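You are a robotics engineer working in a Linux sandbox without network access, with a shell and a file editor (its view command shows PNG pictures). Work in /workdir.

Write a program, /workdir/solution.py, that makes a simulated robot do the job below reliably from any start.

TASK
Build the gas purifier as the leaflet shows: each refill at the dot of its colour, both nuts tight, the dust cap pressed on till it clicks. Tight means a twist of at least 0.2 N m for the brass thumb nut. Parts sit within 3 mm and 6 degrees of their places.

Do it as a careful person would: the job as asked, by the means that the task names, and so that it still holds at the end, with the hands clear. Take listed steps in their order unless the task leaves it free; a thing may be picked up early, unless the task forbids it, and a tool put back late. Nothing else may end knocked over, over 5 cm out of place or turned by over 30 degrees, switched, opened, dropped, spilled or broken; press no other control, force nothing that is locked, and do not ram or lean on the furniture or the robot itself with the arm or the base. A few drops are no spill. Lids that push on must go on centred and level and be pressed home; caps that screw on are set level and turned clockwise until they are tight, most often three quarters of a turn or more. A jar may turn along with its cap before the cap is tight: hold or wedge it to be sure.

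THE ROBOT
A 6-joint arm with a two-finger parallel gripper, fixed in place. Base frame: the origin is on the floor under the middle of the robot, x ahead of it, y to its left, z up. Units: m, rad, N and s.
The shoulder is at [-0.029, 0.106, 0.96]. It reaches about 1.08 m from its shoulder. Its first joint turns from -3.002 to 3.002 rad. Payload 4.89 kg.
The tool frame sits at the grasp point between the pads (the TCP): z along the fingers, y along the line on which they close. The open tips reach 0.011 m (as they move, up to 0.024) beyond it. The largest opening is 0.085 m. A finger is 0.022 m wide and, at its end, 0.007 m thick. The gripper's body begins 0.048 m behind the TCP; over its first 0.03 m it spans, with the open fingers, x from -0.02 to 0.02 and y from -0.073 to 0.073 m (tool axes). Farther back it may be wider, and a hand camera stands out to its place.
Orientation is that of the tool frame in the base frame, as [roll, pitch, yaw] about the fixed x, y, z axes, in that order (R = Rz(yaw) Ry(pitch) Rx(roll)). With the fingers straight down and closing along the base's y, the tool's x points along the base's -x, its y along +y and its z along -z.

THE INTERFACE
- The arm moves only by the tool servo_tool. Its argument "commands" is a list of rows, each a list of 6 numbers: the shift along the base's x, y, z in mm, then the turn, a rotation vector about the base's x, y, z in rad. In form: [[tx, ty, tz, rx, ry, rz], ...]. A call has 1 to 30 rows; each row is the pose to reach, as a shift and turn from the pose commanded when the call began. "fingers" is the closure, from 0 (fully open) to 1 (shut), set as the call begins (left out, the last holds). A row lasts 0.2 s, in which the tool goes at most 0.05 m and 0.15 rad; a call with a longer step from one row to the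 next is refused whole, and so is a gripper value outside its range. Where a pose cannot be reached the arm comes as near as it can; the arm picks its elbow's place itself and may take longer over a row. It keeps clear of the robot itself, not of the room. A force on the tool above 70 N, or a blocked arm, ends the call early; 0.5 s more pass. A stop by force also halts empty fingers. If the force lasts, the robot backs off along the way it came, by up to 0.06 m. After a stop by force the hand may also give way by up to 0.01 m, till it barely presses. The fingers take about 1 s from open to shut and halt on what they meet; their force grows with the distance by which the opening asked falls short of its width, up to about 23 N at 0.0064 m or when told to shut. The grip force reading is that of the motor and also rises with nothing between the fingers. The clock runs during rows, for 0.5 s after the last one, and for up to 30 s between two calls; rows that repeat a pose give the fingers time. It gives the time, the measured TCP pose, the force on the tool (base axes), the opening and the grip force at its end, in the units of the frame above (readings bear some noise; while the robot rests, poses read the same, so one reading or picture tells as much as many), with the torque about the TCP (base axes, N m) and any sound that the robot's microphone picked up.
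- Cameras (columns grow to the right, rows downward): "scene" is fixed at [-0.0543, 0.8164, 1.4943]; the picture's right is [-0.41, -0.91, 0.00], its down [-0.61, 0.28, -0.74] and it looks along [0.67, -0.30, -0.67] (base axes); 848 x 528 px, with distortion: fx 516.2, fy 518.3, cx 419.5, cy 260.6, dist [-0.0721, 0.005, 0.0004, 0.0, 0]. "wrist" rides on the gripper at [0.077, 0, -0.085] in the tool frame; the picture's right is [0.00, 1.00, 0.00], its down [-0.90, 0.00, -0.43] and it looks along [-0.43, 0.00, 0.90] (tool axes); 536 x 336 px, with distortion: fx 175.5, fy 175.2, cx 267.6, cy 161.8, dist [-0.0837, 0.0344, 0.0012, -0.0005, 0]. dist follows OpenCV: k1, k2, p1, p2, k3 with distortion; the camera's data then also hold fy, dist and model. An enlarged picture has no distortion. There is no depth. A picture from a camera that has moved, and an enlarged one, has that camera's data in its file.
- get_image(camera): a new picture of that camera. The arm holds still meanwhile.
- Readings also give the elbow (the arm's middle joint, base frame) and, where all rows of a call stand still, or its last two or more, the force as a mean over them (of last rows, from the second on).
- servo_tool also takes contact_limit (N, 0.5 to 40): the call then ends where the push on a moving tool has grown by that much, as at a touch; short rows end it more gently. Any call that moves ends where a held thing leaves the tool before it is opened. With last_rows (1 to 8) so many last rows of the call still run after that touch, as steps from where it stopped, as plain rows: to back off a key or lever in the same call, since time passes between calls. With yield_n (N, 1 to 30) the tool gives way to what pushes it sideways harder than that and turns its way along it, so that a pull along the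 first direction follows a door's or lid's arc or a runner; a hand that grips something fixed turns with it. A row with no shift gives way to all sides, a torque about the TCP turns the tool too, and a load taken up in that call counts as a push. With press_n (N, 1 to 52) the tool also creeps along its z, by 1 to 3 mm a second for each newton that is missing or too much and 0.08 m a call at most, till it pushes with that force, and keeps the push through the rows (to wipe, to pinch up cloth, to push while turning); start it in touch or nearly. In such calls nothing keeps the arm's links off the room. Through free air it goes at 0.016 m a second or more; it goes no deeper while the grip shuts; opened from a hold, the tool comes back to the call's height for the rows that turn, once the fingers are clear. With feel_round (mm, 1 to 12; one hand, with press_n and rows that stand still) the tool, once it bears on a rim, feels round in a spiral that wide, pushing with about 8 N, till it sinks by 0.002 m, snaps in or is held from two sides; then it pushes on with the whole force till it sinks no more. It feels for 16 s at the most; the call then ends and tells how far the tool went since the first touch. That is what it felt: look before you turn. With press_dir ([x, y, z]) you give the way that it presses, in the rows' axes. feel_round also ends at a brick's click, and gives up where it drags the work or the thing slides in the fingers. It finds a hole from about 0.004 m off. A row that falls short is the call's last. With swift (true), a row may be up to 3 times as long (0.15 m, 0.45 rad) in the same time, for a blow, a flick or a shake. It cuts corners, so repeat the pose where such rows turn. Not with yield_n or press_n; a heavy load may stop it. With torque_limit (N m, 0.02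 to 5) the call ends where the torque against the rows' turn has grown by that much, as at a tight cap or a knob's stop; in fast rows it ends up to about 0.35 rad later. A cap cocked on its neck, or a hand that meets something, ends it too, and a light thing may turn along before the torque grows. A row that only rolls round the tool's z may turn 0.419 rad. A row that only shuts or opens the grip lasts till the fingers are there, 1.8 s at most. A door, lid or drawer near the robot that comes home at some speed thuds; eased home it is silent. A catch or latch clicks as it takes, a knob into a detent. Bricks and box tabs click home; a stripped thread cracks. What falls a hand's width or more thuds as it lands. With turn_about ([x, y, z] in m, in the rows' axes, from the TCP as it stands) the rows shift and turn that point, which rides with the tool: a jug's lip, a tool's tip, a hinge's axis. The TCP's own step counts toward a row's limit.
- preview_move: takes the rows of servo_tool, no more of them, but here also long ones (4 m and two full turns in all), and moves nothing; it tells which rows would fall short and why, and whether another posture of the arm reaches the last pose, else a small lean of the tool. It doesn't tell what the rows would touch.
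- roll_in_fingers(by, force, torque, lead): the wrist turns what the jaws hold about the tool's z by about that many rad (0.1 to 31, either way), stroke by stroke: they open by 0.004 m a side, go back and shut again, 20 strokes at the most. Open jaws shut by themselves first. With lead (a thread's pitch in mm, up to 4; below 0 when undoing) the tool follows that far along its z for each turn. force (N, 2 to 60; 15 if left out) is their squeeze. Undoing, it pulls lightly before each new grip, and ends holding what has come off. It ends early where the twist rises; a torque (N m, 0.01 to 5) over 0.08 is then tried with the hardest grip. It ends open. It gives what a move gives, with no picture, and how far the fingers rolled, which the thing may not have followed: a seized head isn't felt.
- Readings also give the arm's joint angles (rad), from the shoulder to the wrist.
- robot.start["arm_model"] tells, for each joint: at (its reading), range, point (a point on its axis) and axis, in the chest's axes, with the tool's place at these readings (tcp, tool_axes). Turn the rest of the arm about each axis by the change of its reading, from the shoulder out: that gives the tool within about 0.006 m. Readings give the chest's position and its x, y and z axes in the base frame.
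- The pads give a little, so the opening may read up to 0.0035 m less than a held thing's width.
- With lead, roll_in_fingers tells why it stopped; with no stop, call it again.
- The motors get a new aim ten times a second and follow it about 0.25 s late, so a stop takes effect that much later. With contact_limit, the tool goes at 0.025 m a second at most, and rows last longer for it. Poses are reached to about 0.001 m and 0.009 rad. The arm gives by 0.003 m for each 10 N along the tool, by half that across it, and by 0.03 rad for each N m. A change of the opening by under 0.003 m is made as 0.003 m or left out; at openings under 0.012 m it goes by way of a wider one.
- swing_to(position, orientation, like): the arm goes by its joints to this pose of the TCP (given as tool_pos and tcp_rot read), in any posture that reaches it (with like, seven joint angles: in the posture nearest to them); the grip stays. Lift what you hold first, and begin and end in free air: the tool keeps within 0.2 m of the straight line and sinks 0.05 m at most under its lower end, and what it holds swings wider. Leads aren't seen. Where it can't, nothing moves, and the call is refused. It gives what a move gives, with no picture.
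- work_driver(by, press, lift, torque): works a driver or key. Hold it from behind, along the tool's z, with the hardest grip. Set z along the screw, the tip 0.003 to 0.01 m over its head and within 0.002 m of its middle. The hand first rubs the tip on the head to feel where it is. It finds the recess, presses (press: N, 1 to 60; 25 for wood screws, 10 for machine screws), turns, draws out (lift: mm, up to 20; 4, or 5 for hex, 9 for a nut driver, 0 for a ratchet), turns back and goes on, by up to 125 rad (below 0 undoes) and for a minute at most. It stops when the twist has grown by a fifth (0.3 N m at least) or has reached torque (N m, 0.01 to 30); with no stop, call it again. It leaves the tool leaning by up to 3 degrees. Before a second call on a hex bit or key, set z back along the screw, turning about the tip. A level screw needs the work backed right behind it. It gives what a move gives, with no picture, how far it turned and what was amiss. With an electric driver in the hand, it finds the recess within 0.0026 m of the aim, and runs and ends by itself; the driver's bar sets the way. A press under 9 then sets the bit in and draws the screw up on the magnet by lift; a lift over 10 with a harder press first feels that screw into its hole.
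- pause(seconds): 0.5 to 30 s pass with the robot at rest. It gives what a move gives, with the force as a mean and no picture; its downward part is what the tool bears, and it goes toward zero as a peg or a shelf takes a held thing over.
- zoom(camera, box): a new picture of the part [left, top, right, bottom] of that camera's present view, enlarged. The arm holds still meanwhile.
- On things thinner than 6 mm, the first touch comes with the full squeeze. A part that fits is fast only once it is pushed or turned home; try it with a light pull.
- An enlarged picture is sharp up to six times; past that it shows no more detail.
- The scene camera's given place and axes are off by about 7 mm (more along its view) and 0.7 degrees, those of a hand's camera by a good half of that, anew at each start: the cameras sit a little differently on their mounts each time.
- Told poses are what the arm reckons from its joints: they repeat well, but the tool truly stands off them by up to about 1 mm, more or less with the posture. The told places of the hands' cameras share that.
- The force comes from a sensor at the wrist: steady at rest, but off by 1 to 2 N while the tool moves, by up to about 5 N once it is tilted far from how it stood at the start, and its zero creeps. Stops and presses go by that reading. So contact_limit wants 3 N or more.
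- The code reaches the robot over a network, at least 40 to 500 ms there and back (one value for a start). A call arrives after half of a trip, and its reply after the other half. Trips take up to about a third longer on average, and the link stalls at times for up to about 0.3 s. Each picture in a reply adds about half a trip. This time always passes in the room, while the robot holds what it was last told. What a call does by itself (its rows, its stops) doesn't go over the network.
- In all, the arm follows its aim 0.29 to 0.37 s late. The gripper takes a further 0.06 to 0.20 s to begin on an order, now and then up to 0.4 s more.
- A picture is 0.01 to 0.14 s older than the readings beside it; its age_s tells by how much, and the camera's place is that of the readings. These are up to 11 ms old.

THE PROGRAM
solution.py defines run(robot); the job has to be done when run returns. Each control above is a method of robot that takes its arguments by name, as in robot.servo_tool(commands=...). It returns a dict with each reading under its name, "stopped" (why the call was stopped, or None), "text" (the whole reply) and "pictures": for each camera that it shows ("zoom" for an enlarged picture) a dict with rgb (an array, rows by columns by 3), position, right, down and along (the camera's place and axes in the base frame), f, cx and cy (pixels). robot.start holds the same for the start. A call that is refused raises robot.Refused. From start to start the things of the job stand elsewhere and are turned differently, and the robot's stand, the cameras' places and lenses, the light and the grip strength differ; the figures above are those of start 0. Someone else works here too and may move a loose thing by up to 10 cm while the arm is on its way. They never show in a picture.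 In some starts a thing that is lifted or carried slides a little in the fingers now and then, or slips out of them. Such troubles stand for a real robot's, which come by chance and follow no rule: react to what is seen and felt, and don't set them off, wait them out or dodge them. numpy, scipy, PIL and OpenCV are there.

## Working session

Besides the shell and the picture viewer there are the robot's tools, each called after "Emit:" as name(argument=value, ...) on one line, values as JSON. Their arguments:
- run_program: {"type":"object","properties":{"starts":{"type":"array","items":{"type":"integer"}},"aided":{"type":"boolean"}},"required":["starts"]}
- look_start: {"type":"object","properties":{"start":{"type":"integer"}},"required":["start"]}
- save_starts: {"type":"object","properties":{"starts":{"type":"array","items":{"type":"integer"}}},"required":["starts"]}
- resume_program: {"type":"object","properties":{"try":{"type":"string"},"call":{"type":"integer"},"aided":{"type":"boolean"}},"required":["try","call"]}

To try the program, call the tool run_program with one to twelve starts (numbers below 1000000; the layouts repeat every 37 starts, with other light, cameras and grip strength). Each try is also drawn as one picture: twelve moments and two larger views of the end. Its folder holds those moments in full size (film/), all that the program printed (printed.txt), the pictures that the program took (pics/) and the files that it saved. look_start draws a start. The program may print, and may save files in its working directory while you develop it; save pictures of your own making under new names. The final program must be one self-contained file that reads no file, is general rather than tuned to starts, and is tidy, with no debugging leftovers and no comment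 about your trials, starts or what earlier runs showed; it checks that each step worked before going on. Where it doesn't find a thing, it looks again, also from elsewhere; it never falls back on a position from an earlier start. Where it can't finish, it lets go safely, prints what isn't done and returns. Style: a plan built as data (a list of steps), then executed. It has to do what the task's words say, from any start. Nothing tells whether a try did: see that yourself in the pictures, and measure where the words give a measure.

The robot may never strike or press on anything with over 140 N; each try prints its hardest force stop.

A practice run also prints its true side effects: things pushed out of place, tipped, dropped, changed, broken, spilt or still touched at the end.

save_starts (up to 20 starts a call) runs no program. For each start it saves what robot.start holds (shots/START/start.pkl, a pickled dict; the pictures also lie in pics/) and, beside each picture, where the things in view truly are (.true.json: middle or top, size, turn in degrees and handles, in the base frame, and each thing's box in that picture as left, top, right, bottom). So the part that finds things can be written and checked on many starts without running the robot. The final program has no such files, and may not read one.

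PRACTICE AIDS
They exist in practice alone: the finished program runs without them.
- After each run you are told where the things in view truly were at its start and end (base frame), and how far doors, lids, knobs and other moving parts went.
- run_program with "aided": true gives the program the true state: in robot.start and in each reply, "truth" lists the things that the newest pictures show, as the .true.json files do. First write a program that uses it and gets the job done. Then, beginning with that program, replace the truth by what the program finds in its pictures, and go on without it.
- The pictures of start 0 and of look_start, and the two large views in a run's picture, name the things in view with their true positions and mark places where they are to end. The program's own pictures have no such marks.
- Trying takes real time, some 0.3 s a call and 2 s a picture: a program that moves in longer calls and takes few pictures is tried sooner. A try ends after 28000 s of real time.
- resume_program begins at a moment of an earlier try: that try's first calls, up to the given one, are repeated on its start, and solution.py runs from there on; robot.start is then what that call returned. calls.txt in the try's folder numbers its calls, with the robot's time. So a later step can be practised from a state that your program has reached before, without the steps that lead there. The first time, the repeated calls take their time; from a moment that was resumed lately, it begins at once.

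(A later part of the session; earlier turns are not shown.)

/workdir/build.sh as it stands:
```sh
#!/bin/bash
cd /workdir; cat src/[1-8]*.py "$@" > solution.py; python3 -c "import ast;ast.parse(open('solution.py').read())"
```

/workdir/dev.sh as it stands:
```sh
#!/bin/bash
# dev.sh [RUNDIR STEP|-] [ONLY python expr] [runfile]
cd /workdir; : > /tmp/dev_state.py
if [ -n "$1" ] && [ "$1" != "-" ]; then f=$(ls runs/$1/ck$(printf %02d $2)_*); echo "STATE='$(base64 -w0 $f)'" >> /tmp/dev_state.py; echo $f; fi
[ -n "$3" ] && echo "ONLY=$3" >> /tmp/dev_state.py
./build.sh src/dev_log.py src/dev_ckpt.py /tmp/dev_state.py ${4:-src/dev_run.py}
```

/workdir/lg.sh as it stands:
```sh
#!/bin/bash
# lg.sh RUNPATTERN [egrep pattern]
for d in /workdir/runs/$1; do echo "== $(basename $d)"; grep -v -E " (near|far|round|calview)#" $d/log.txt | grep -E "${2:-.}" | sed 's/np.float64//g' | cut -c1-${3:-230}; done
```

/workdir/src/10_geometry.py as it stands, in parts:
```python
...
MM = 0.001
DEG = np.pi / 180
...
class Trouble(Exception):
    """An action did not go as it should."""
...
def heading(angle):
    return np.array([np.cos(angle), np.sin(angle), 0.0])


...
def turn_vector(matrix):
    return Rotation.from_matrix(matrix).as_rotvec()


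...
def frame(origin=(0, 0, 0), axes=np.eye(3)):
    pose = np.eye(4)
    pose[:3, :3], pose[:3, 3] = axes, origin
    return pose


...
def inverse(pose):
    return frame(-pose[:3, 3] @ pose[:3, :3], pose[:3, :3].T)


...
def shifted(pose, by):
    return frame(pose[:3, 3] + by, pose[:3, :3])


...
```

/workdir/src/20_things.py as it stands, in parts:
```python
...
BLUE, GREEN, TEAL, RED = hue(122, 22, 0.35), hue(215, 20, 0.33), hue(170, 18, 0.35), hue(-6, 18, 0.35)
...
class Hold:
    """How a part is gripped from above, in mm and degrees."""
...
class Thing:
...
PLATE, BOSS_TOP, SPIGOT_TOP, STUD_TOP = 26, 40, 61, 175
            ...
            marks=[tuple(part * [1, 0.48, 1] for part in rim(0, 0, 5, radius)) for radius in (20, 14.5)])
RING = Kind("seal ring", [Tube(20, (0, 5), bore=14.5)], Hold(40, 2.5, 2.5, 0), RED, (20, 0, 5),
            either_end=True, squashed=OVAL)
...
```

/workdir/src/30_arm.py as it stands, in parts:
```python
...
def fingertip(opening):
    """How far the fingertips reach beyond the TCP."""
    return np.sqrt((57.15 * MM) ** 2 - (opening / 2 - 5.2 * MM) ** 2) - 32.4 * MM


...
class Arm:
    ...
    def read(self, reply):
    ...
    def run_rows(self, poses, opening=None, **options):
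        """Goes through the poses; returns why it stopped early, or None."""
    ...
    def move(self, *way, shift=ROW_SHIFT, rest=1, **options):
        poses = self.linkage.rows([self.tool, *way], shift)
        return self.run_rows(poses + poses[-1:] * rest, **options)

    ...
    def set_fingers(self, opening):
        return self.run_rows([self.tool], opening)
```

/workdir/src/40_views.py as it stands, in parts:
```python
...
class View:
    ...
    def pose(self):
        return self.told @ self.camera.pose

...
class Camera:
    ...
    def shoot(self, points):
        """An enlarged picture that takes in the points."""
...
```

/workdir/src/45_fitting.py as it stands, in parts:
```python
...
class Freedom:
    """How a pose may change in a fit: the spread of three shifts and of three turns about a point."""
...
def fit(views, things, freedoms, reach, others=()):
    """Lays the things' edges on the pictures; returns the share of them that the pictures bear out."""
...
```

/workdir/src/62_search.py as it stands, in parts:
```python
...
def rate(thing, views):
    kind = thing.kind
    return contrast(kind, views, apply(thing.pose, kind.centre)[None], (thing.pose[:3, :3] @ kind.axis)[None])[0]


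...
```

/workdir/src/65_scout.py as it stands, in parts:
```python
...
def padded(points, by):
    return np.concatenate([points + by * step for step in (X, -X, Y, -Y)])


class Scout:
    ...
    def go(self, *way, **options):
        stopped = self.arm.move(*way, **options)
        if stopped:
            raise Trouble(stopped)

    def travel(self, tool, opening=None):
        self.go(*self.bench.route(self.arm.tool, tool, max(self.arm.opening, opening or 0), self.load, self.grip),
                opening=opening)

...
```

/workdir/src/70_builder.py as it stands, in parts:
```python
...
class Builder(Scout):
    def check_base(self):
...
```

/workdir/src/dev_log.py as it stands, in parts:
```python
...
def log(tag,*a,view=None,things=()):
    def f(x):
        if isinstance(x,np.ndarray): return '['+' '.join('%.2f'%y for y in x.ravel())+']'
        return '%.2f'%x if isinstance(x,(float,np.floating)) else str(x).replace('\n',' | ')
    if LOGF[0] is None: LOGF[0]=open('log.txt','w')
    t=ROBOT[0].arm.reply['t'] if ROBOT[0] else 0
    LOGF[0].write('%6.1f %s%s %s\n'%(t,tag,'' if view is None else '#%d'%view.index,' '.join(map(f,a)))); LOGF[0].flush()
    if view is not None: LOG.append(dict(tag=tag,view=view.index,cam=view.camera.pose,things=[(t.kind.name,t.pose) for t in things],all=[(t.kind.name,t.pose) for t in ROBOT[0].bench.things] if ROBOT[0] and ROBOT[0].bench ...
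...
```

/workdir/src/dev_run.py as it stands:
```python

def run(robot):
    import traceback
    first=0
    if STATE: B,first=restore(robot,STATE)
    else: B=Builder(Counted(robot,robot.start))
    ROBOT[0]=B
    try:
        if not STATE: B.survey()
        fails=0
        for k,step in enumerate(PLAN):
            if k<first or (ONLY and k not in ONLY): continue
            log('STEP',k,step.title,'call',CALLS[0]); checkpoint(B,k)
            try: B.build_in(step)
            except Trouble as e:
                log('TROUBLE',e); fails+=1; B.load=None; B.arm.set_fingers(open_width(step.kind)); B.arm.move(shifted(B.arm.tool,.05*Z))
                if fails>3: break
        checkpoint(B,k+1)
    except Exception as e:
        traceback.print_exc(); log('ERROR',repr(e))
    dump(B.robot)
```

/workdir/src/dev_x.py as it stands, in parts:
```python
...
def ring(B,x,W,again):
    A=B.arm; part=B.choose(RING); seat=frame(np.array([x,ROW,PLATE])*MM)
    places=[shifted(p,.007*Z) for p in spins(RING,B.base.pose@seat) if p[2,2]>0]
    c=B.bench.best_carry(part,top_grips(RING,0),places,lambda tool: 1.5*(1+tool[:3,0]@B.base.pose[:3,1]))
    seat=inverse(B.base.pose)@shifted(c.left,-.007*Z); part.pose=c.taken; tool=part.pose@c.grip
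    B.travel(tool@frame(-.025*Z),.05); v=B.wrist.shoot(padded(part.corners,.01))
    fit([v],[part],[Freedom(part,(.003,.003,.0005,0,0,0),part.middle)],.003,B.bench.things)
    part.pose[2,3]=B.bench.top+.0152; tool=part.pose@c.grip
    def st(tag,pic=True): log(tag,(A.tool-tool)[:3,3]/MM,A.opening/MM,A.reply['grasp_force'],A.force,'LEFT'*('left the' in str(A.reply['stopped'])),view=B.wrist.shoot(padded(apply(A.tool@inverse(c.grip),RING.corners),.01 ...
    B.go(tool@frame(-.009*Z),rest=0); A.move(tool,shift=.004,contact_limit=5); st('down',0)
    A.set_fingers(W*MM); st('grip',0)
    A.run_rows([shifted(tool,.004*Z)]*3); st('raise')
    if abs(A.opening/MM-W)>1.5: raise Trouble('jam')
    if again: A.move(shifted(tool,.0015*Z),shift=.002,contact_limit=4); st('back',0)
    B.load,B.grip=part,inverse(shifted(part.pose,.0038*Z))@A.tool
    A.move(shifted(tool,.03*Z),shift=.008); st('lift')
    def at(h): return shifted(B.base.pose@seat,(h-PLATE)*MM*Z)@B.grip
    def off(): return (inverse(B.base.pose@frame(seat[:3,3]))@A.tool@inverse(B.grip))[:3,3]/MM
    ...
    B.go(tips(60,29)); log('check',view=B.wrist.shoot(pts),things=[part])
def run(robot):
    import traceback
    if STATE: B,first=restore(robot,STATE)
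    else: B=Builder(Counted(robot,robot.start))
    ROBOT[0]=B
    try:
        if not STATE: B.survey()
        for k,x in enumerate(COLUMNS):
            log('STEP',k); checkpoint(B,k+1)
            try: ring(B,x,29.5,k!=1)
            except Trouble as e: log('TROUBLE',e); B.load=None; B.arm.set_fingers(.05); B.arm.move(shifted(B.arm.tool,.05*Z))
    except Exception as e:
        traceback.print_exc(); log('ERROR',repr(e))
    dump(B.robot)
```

View /workdir/v/a.png

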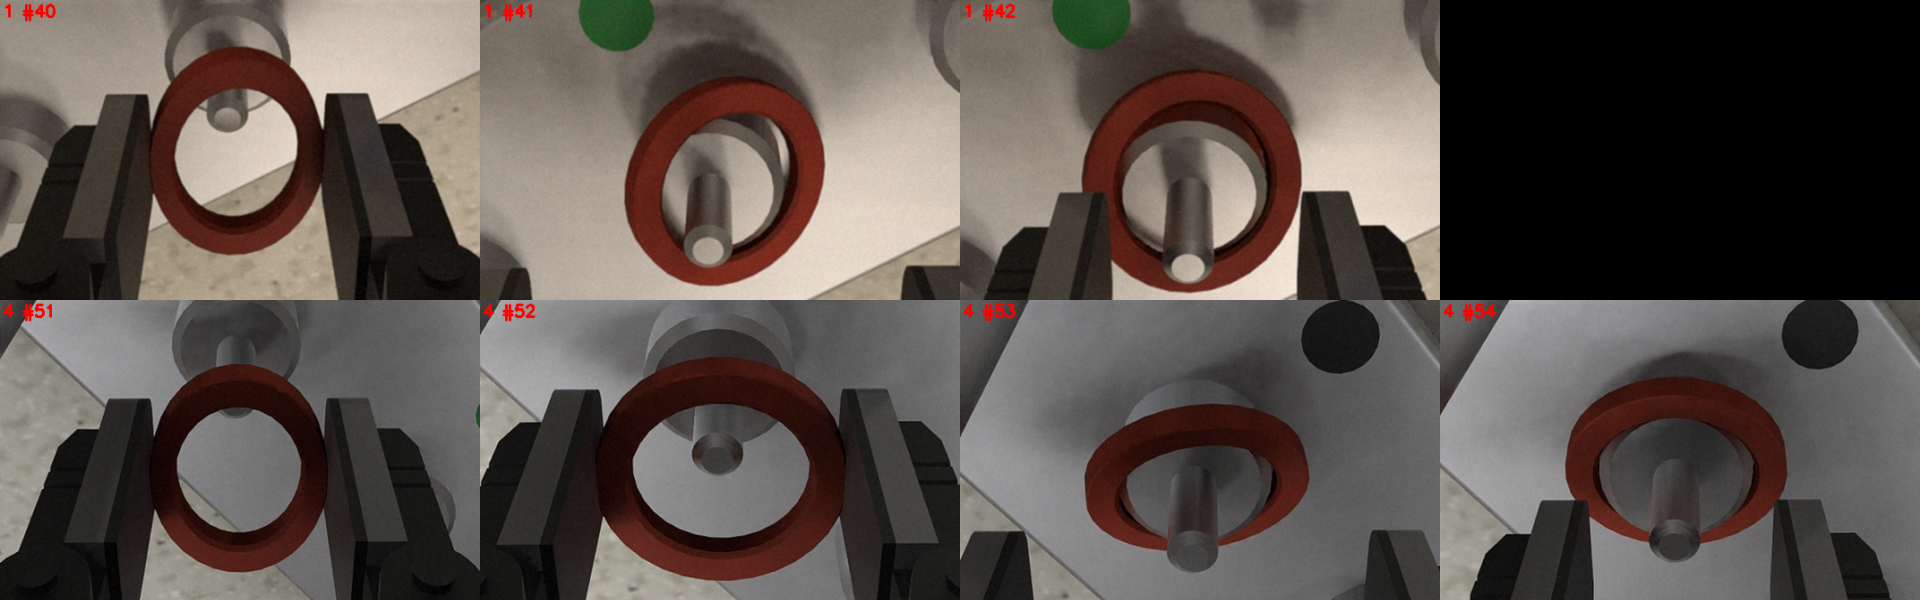

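```bash
cd /workdir && python3 - <<'EOF'
s=open('src/20_things.py').read()
s=s.replace('Hold(40, 2.5, 2.5, 0), RED','Hold(40, 2.5, 6.5, 0), RED')
open('src/20_things.py','w').write(s)
s=open('src/dev_x.py').read()
a=s.index("    B.go(tool@frame(-.009*Z),rest=0)"); b=s.index("def run(robot)")
s=s[:a]+'''    w=None; held=False; lifts=0
    while not held:
        B.go(tool@frame(-.012*Z),rest=0); A.move(tool,shift=.004,contact_limit=5)
        if w is None: A.set_fingers(.035); st('firm',0); w=A.opening-.0005
        for _ in range(6):
            A.set_fingers(.044); A.run_rows([A.tool]*2,w); f=A.reply['grasp_force']; log('light',w/MM,A.opening/MM,f)
            if .3<=f<=1.6: break
            w+=.0003 if f>1.6 else -.0003
        B.grip=inverse(part.pose)@A.tool
        A.move(shifted(A.tool,.012*Z),shift=.002); T=Thing(RING,A.tool@inverse(B.grip))
        v=B.wrist.shoot(padded(T.corners,.015)); a,b=rate(T,[v]),rate(part,[v]); held=a>b
        log('lift',held,a,b,A.opening/MM,A.reply['grasp_force'],'LEFT'*('left the' in str(A.reply['stopped'])),view=v)
        lifts+=1
        if not held:
            A.set_fingers(.05)
            if lifts>3 or b<.7: raise Trouble('not lifted')
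    B.load=part
    def at(h): return shifted(B.base.pose@seat,(h-PLATE)*MM*Z)@B.grip
    def off(): return (inverse(B.base.pose@frame(seat[:3,3]))@A.tool@inverse(B.grip))[:3,3]/MM
    B.travel(at(190)); B.check_base(); B.go(at(SPIGOT_TOP+12)); B.check_base(); st('over')
    A.move(at(SPIGOT_TOP-11),shift=.003,contact_limit=5); A.set_fingers(.033); st('round',0)
    if A.opening>.037:
        T=Thing(RING,A.tool@inverse(B.grip)); v=B.wrist.shoot(padded(T.corners,.008)); ax=A.tool[:3,:3]; b=T.pose
        sh=fit([v],[T],[Freedom(T,(.002,.001,.002,.05,.1,0),T.middle,ax,ax)],.003); B.grip=inverse(T.pose)@A.tool
        log('load',sh,(T.pose-b)[:3,3]@ax/MM,turn_vector(T.pose[:3,:3]@b[:3,:3].T)@ax/DEG,view=v,things=[T])
        tip=(fingertip(.04)+(inverse(T.pose)@A.tool)[2,3]*-1)/MM; low=at(PLATE+max(tip,0)+1)
        B.go(at(BOSS_TOP+4),shift=.004)
        s=A.move(low,shift=.002,contact_limit=3); log('insert',s and s[:18],tip,off())
        if off()[2]>9:
            here=at(off()[2]+PLATE)
            A.run_rows([shifted(here,.001*heading(k*np.pi/4)) for k in range(10)]+[here]*2,press_n=3); log('wiggle',off(),A.force)
            s=A.move(low,shift=.002,contact_limit=3); log('insert',s and s[:18],tip,off())
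    A.set_fingers(.05); B.load=None; B.go(shifted(A.tool,.03*Z)); part.built_in=True; part.pose=B.base.pose@seat
    pts=padded(part.corners,.012); log('free',view=B.wrist.shoot(pts),things=[part])
'''+s[b:]
open('src/dev_x.py','w').write(s)
EOF
./dev.sh - - '' src/dev_x.py
```

```text
(no output)
```

Emit:
run_program(starts=[0,1,2,4], aided=true)

```text
start 0: the program ran to its end; ended at 234 s after 150 calls; force stops 0; side effects: none; picture: runs/030_start0/film.png
truly, at the start (base frame, m): purifier base middle [0.662, 0.518, 0.838], turned 160.0 degrees; red seal ring middle [0.316, 0.699, 0.768], turned -48.0 degrees; bronze frit middle [0.368, 0.745, 0.768], turned -48.0 degrees; blue moisture refill middle [0.569, 0.732, 0.794], turned -38.0 degrees; clear sleeve middle [0.893, 0.386, 0.809], turned 33.0 degrees; sleeve head middle [0.779, 0.374, 0.772], turned 81.0 degrees; red seal ring middle [0.366, 0.643, 0.768], turned -48.0 degrees; bronze frit middle [0.418, 0.689, 0.768], turned -48.0 degrees; green oxygen refill middle [0.494, 0.809, 0.794], turned -31.0 degrees; clear sleeve middle [0.989, 0.42, 0.801], turned 163.0 degrees; sleeve head middle [0.859, 0.308, 0.772], turned -45.0 degrees; red seal ring middle [0.416, 0.587, 0.768], turned -48.0 degrees; bronze frit middle [0.468, 0.634, 0.768], turned -48.0 degrees; black hydrocarbon refill middle [0.517, 0.755, 0.794], turned 144.0 degrees; clear sleeve middle [0.929, 0.48, 0.801], turned -27.0 degrees; sleeve head middle [0.912, 0.255, 0.772], turned -45.0 degrees
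truly, at the end (base frame, m): purifier base middle [0.662, 0.518, 0.838], turned 160.0 degrees; red seal ring middle [0.599, 0.539, 0.779], turned -166.0 degrees; bronze frit middle [0.368, 0.745, 0.768], turned -48.0 degrees; blue moisture refill middle [0.569, 0.732, 0.794], turned -38.0 degrees; clear sleeve middle [0.893, 0.386, 0.809], turned 33.0 degrees; sleeve head middle [0.779, 0.374, 0.772], turned 81.0 degrees; bronze frit middle [0.418, 0.689, 0.768], turned -48.0 degrees; green oxygen refill middle [0.494, 0.808, 0.794], turned -31.0 degrees; clear sleeve middle [0.989, 0.42, 0.801], turned 163.0 degrees; sleeve head middle [0.859, 0.308, 0.772], turned -45.0 degrees; red seal ring middle [0.654, 0.517, 0.779], turned -170.0 degrees; bronze frit middle [0.468, 0.634, 0.768], turned -48.0 degrees; black hydrocarbon refill middle [0.517, 0.755, 0.794], turned 144.0 degrees; clear sleeve middle [0.929, 0.48, 0.801], turned -27.0 degrees; teal clamp bar middle [0.712, 0.241, 0.765], turned -40.0 degrees; brass thumb nut middle [0.76, 0.315, 0.765], turned -45.0 degrees

start 1: the program ran to its end; ended at 190 s after 120 calls; force stops 0; side effects: none; picture: runs/030_start1/film.png
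truly, at the start (base frame, m): purifier base middle [0.61, 0.444, 0.838], turned 62.0 degrees; red seal ring middle [0.29, 0.66, 0.768], turned -46.0 degrees; bronze frit middle [0.34, 0.709, 0.768], turned -46.0 degrees; blue moisture refill middle [0.527, 0.649, 0.794], turned 17.0 degrees; clear sleeve middle [0.781, 0.565, 0.801], turned -138.0 degrees; sleeve head middle [0.771, 0.325, 0.772], turned -45.0 degrees; red seal ring middle [0.342, 0.606, 0.768], turned -46.0 degrees; bronze frit middle [0.393, 0.655, 0.768], turned -46.0 degrees; green oxygen refill middle [0.463, 0.77, 0.794], turned 170.0 degrees; clear sleeve middle [0.964, 0.375, 0.801], turned -93.0 degrees; sleeve head middle [0.824, 0.272, 0.772], turned -45.0 degrees; red seal ring middle [0.395, 0.552, 0.768], turned -46.0 degrees; bronze frit middle [0.445, 0.601, 0.768], turned -46.0 degrees; black hydrocarbon refill middle [0.48, 0.711, 0.794], turned -70.0 degrees; clear sleeve middle [0.919, 0.302, 0.809], turned 71.0 degrees; sleeve head middle [0.877, 0.219, 0.772], turned -45.0 degrees
truly, at the end (base frame, m): purifier base middle [0.61, 0.444, 0.838], turned 62.0 degrees; red seal ring middle [0.583, 0.399, 0.779], turned -3.0 degrees; bronze frit middle [0.34, 0.709, 0.768], turned -46.0 degrees; blue moisture refill middle [0.527, 0.649, 0.794], turned 17.0 degrees; clear sleeve middle [0.781, 0.565, 0.801], turned -138.0 degrees; sleeve head middle [0.771, 0.325, 0.772], turned -45.0 degrees; red seal ring middle [0.517, 0.518, 0.752], turned 12.0 degrees; bronze frit middle [0.393, 0.655, 0.768], turned -46.0 degrees; green oxygen refill middle [0.463, 0.77, 0.794], turned 170.0 degrees; clear sleeve middle [0.964, 0.375, 0.801], turned -93.0 degrees; sleeve head middle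 [0.824, 0.272, 0.772], turned -45.0 degrees; red seal ring middle [0.395, 0.552, 0.768], turned -47.0 degrees; bronze frit middle [0.445, 0.601, 0.768], turned -46.0 degrees; black hydrocarbon refill middle [0.48, 0.711, 0.794], turned -70.0 degrees; clear sleeve middle [0.919, 0.302, 0.809], turned 71.0 degrees; sleeve head middle [0.877, 0.219, 0.772], turned -45.0 degrees

start 2: the program ran to its end; ended at 225 s after 147 calls; force stops 0; side effects: none; picture: runs/030_start2/film.png
truly, at the start (base frame, m): purifier base middle [0.656, 0.51, 0.838], turned -65.0 degrees; red seal ring middle [0.331, 0.699, 0.768], turned -45.0 degrees; bronze frit middle [0.38, 0.749, 0.768], turned -45.0 degrees; blue moisture refill middle [0.55, 0.706, 0.794], turned -45.0 degrees; clear sleeve middle [0.98, 0.431, 0.801], turned -121.0 degrees; sleeve head middle [0.802, 0.398, 0.772], turned -118.0 degrees; red seal ring middle [0.384, 0.646, 0.768], turned -45.0 degrees; bronze frit middle [0.433, 0.695, 0.768], turned -45.0 degrees; green oxygen refill middle [0.468, 0.822, 0.794], turned -36.0 degrees; clear sleeve middle [0.806, 0.541, 0.801], turned 76.0 degrees; sleeve head middle [0.859, 0.308, 0.772], turned -45.0 degrees; red seal ring middle [0.437, 0.593, 0.768], turned -45.0 degrees; bronze frit middle [0.486, 0.642, 0.768], turned -45.0 degrees; black hydrocarbon refill middle [0.509, 0.778, 0.794], turned 168.0 degrees; clear sleeve middle [0.936, 0.32, 0.809], turned -101.0 degrees; sleeve head middle [0.912, 0.255, 0.772], turned -45.0 degrees
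truly, at the end (base frame, m): purifier base middle [0.656, 0.51, 0.838], turned -65.0 degrees; red seal ring middle [0.662, 0.505, 0.779], turned -40.0 degrees; bronze frit middle [0.38, 0.749, 0.768], turned -45.0 degrees; blue moisture refill middle [0.55, 0.706, 0.794], turned -45.0 degrees; clear sleeve middle [0.98, 0.431, 0.801], turned -121.0 degrees; sleeve head middle [0.802, 0.398, 0.772], turned -118.0 degrees; red seal ring middle [0.637, 0.559, 0.779], turned -21.0 degrees; bronze frit middle [0.433, 0.695, 0.768], turned -45.0 degrees; green oxygen refill middle [0.468, 0.822, 0.794], turned -36.0 degrees; clear sleeve middle [0.806, 0.541, 0.801], turned 76.0 degrees; sleeve head middle [0.859, 0.308, 0.772], turned -45.0 degrees; red seal ring middle [0.688, 0.45, 0.779], turned -20.0 degrees; bronze frit middle [0.486, 0.642, 0.768], turned -45.0 degrees; black hydrocarbon refill middle [0.509, 0.778, 0.794], turned 168.0 degrees; clear sleeve middle [0.936, 0.32, 0.809], turned -101.0 degrees; sleeve head middle [0.912, 0.255, 0.772], turned -45.0 degrees

start 4: the program ran to its end; ended at 199 s after 116 calls; force stops 0; side effects: none; picture: runs/030_start4/film.png
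truly, at the start (base frame, m): purifier base middle [0.52, 0.537, 0.838], turned 68.0 degrees; red seal ring middle [0.214, 0.728, 0.768], turned -47.0 degrees; bronze frit middle [0.265, 0.776, 0.768], turned -47.0 degrees; blue moisture refill middle [0.472, 0.739, 0.794], turned 176.0 degrees; clear sleeve middle [0.735, 0.592, 0.801], turned 8.0 degrees; sleeve head middle [0.7, 0.396, 0.772], turned -45.0 degrees; red seal ring middle [0.266, 0.673, 0.768], turned -47.0 degrees; bronze frit middle [0.316, 0.722, 0.768], turned -47.0 degrees; green oxygen refill middle [0.29, 0.946, 0.786], turned 86.0 degrees; clear sleeve middle [0.902, 0.39, 0.801], turned 156.0 degrees; sleeve head middle [0.753, 0.343, 0.772], turned -45.0 degrees; red seal ring middle [0.317, 0.619, 0.768], turned -47.0 degrees; bronze frit middle [0.368, 0.667, 0.768], turned -47.0 degrees; black hydrocarbon refill middle [0.426, 0.813, 0.794], turned 161.0 degrees; clear sleeve middle [0.749, 0.481, 0.809], turned 126.0 degrees; sleeve head middle [0.806, 0.29, 0.772], turned -45.0 degrees
truly, at the end (base frame, m): purifier base middle [0.52, 0.537, 0.838], turned 68.0 degrees; red seal ring middle [0.542, 0.602, 0.779], turned 92.0 degrees; bronze frit middle [0.265, 0.776, 0.768], turned -47.0 degrees; blue moisture refill middle [0.472, 0.739, 0.794], turned 176.0 degrees; clear sleeve middle [0.735, 0.592, 0.801], turned 8.0 degrees; sleeve head middle [0.7, 0.396, 0.772], turned -45.0 degrees; red seal ring middle [0.265, 0.674, 0.768], turned -47.0 degrees; bronze frit middle [0.316, 0.722, 0.768], turned -47.0 degrees; green oxygen refill middle [0.29, 0.946, 0.786], turned 86.0 degrees; sleeve head middle [0.753, 0.343, 0.772], turned -45.0 degrees; red seal ring middle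 [0.316, 0.619, 0.768], turned -46.0 degrees; bronze frit middle [0.368, 0.667, 0.768], turned -47.0 degrees; black hydrocarbon refill middle [0.426, 0.813, 0.794], turned 161.0 degrees; clear sleeve middle [0.749, 0.481, 0.809], turned 126.0 degrees; teal clamp bar middle [0.668, 0.258, 0.772], turned -45.0 degrees; brass thumb nut middle [0.654, 0.35, 0.765], turned -45.0 degrees
```

```bash
cd /workdir && ./lg.sh '030_*' 'TROUBLE|ERROR|firm|light|lift|heard|insert|load|wiggle|round ' 100 | cut -c8- | awk '/^light/{printf "%s/%s/%s ",$2,$3,$4; next} /^firm|^round/{printf "%s %s/%s | ",$1,$5,$6; next} {print}'
```

```text
start0
firm 39.40/10.50 | 38.90/39.40/0.10 38.60/39.40/0.10 38.30/38.60/1.40 lift#25 False 0.00 1.00 38.60 0.00 
38.30/38.60/0.30 lift#26 True 0.75 -0.04 38.60 0.80 
round 38.60/16.40 | load#30 0.70 [-2.27 1.13 1.85] [0.08 -0.22 0.00]
insert stopped in row 7:  1.65 [0.16 -0.08 9.18]
wiggle [-1.15 0.26 1.69] [2.00 -0.10 1.80]
insert None 1.65 [-0.11 0.33 1.89]
firm 39.80/13.10 | 39.30/39.80/0.00 39.00/39.80/1.20 lift#36 False 0.12 1.00 39.40 1.70 
39.00/39.40/0.70 lift#37 True 0.57 0.11 39.40 0.70 
round 39.40/20.10 | load#41 0.72 [-1.38 1.00 1.87] [0.28 -0.46 -0.00]
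insert stopped in row 7:  2.42 [-0.40 0.44 9.80]
wiggle [-0.32 0.59 5.32] [2.30 -1.60 1.70]
insert None 2.42 [-0.55 0.24 4.00]
firm 38.60/11.00 | 38.10/38.20/1.20 lift#47 True 0.53 0.00 38.20 0.10 
round 38.60/17.30 | load#51 0.65 [-0.60 0.80 2.78] [-0.26 -0.36 0.00]
insert None 1.91 [0.15 -0.07 2.56]
start1
firm 38.80/10.20 | 38.30/38.40/1.10 lift#25 True 0.58 0.08 38.40 1.00 
round 38.40/20.40 | load#29 0.78 [0.10 0.72 2.51] [-0.21 -1.17 -0.00]
insert None 1.38 [-0.01 0.31 1.99]
firm 39.50/12.30 | 39.00/39.50/1.30 lift#35 False -0.26 1.00 38.80 0.00 
39.00/39.50/0.80 lift#36 True 0.32 0.20 39.10 0.00 
heard heard: thud
round 32.90/0.00 | firm 39.50/12.40 | 39.00/39.50/0.60 lift#45 False 0.18 0.33 39.10 1.30 
TROUBLE not lifted
start2
firm 39.60/20.20 | 39.10/39.60/0.10 38.80/39.60/2.80 39.10/39.60/0.40 lift#25 True 0.67 0.04 39.60 1.10 
round 39.60/35.80 | load#29 0.65 [-0.76 -0.68 2.04] [-0.39 0.32 0.00]
insert stopped in row 7:  2.43 [-0.07 -0.11 9.80]
wiggle [-0.15 0.10 8.59] [0.70 2.80 1.40]
insert stopped in row 4:  2.43 [-0.38 0.14 5.79]
firm 38.90/15.40 | 38.40/38.90/0.00 38.10/38.40/1.60 lift#35 False -0.19 1.00 37.90 0.20 
38.10/38.40/2.10 38.40/38.40/0.40 lift#36 True 0.61 -0.10 38.40 0.40 
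round 38.40/23.00 | load#40 0.71 [-0.96 0.42 0.89] [0.00 -1.88 -0.00]
insert None 2.66 [-0.33 -0.10 3.91]
firm 39.60/18.90 | 39.10/39.60/0.10 38.80/39.60/3.40 39.10/39.60/0.80 lift#46 True 0.47 0.13 39.60 0.70 
round 39.60/35.90 | load#50 0.73 [-0.25 -0.46 1.86] [-0.05 -2.07 -0.00]
insert None 2.10 [-0.35 -0.10 4.04]
start4
firm 39.90/12.60 | 39.40/39.90/1.30 lift#25 False 0.18 0.70 39.50 1.20 
TROUBLE not lifted
firm 39.90/12.30 | 39.40/39.90/0.90 lift#30 False 0.32 0.44 39.50 1.10 
TROUBLE not lifted
firm 39.90/12.40 | 39.40/39.90/0.10 39.10/39.90/2.00 39.40/39.90/0.10 39.10/39.90/2.70 39.40/39.90/0.30 lift#35 True 0.70 -0.04 39.90 0.50 
round 39.90/23.00 | load#39 0.54 [-1.41 1.20 0.57] [0.05 -3.89 0.00]
insert stopped in row 6:  3.87 [0.41 -0.29 10.82]
wiggle [1.05 -0.89 6.11] [2.60 -0.90 2.10]
insert stopped in row 2:  3.87 [1.10 -0.91 5.91]
```

```bash
cd /workdir && ls -la . src && wc -l src/*.py
```

```text
.:
total 168
drwxr-xr-x  8 agent agent  4096 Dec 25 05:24 .
drwxr-xr-x 22 root  root   4096 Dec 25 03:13 ..
-rwxr-xr-x  1 agent agent   125 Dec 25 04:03 build.sh
-rwxr-xr-x  1 agent agent   378 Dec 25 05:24 dev.sh
-rw-r--r--  1 agent agent   904 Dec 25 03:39 g.py
-rwxr-xr-x  1 agent agent   224 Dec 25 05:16 lg.sh
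-rw-r--r--  1 agent agent  1685 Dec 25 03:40 m1.py
-rw-r--r--  1 agent agent  1866 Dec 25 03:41 m2.py
-rw-r--r--  1 agent agent  1341 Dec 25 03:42 m3.py
-rw-r--r--  1 agent agent   880 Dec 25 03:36 mont.py
-rw-r--r--  1 agent agent   251 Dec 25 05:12 mz.py
-rw-r--r--  1 agent agent  3832 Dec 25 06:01 off.py
drwxr-xr-x  2 agent agent  4096 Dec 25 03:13 pics
-rw-r--r--  1 agent agent  1404 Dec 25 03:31 rect.py
drwxr-xr-x 69 agent agent  4096 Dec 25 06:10 runs
drwxr-xr-x 39 agent agent  4096 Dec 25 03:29 shots
-rw-r--r--  1 agent agent   806 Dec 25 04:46 show.py
-rw-r--r--  1 agent agent 79948 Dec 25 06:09 solution.py
drwxr-xr-x  2 agent agent  4096 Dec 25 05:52 src
drwxr-xr-x  3 agent agent  4096 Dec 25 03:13 start0
-rw-r--r--  1 agent agent  1951 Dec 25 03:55 t1.py
drwxr-xr-x  2 agent agent  4096 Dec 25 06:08 v

src:
total 140
drwxr-xr-x 2 agent agent 4096 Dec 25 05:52 .
drwxr-xr-x 8 agent agent 4096 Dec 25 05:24 ..
-rw-r--r-- 1 agent agent 6615 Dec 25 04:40 10_geometry.py
-rw-r--r-- 1 agent agent 6187 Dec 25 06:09 20_things.py
-rw-r--r-- 1 agent agent 7449 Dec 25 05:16 30_arm.py
-rw-r--r-- 1 agent agent 5549 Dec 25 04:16 40_views.py
-rw-r--r-- 1 agent agent 5422 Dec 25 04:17 45_fitting.py
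-rw-r--r-- 1 agent agent 8790 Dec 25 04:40 50_planning.py
-rw-r--r-- 1 agent agent 5242 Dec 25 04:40 55_depth.py
-rw-r--r-- 1 agent agent 1668 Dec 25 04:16 60_finding.py
-rw-r--r-- 1 agent agent 7886 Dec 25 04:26 62_search.py
-rw-r--r-- 1 agent agent 8439 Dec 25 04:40 65_scout.py
-rw-r--r-- 1 agent agent 8712 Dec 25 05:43 70_builder.py
-rw-r--r-- 1 agent agent 1038 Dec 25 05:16 80_plan.py
-rw-r--r-- 1 agent agent 3773 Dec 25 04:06 dev_aided.py
-rw-r--r-- 1 agent agent 1881 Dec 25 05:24 dev_ckpt.py
-rw-r--r-- 1 agent agent 2174 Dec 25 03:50 dev_collect.py
-rw-r--r-- 1 agent agent 1218 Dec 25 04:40 dev_log.py
-rw-r--r-- 1 agent agent  745 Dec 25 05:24 dev_run.py
-rw-r--r-- 1 agent agent 2311 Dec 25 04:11 dev_survey.py
-rw-r--r-- 1 agent agent 3852 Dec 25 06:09 dev_x.py
-rw-r--r-- 1 agent agent 2471 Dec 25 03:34 explore_lib.py
  190 src/10_geometry.py
  150 src/20_things.py
  162 src/30_arm.py
  122 src/40_views.py
  118 src/45_fitting.py
  182 src/50_planning.py
   99 src/55_depth.py
   34 src/60_finding.py
  151 src/62_search.py
  162 src/65_scout.py
  158 src/70_builder.py
   18 src/80_plan.py
   66 src/dev_aided.py
   34 src/dev_ckpt.py
   39 src/dev_collect.py
   21 src/dev_log.py
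   21 src/dev_run.py
   37 src/dev_survey.py
   59 src/dev_x.py
   45 src/explore_lib.py
 1868 total
```

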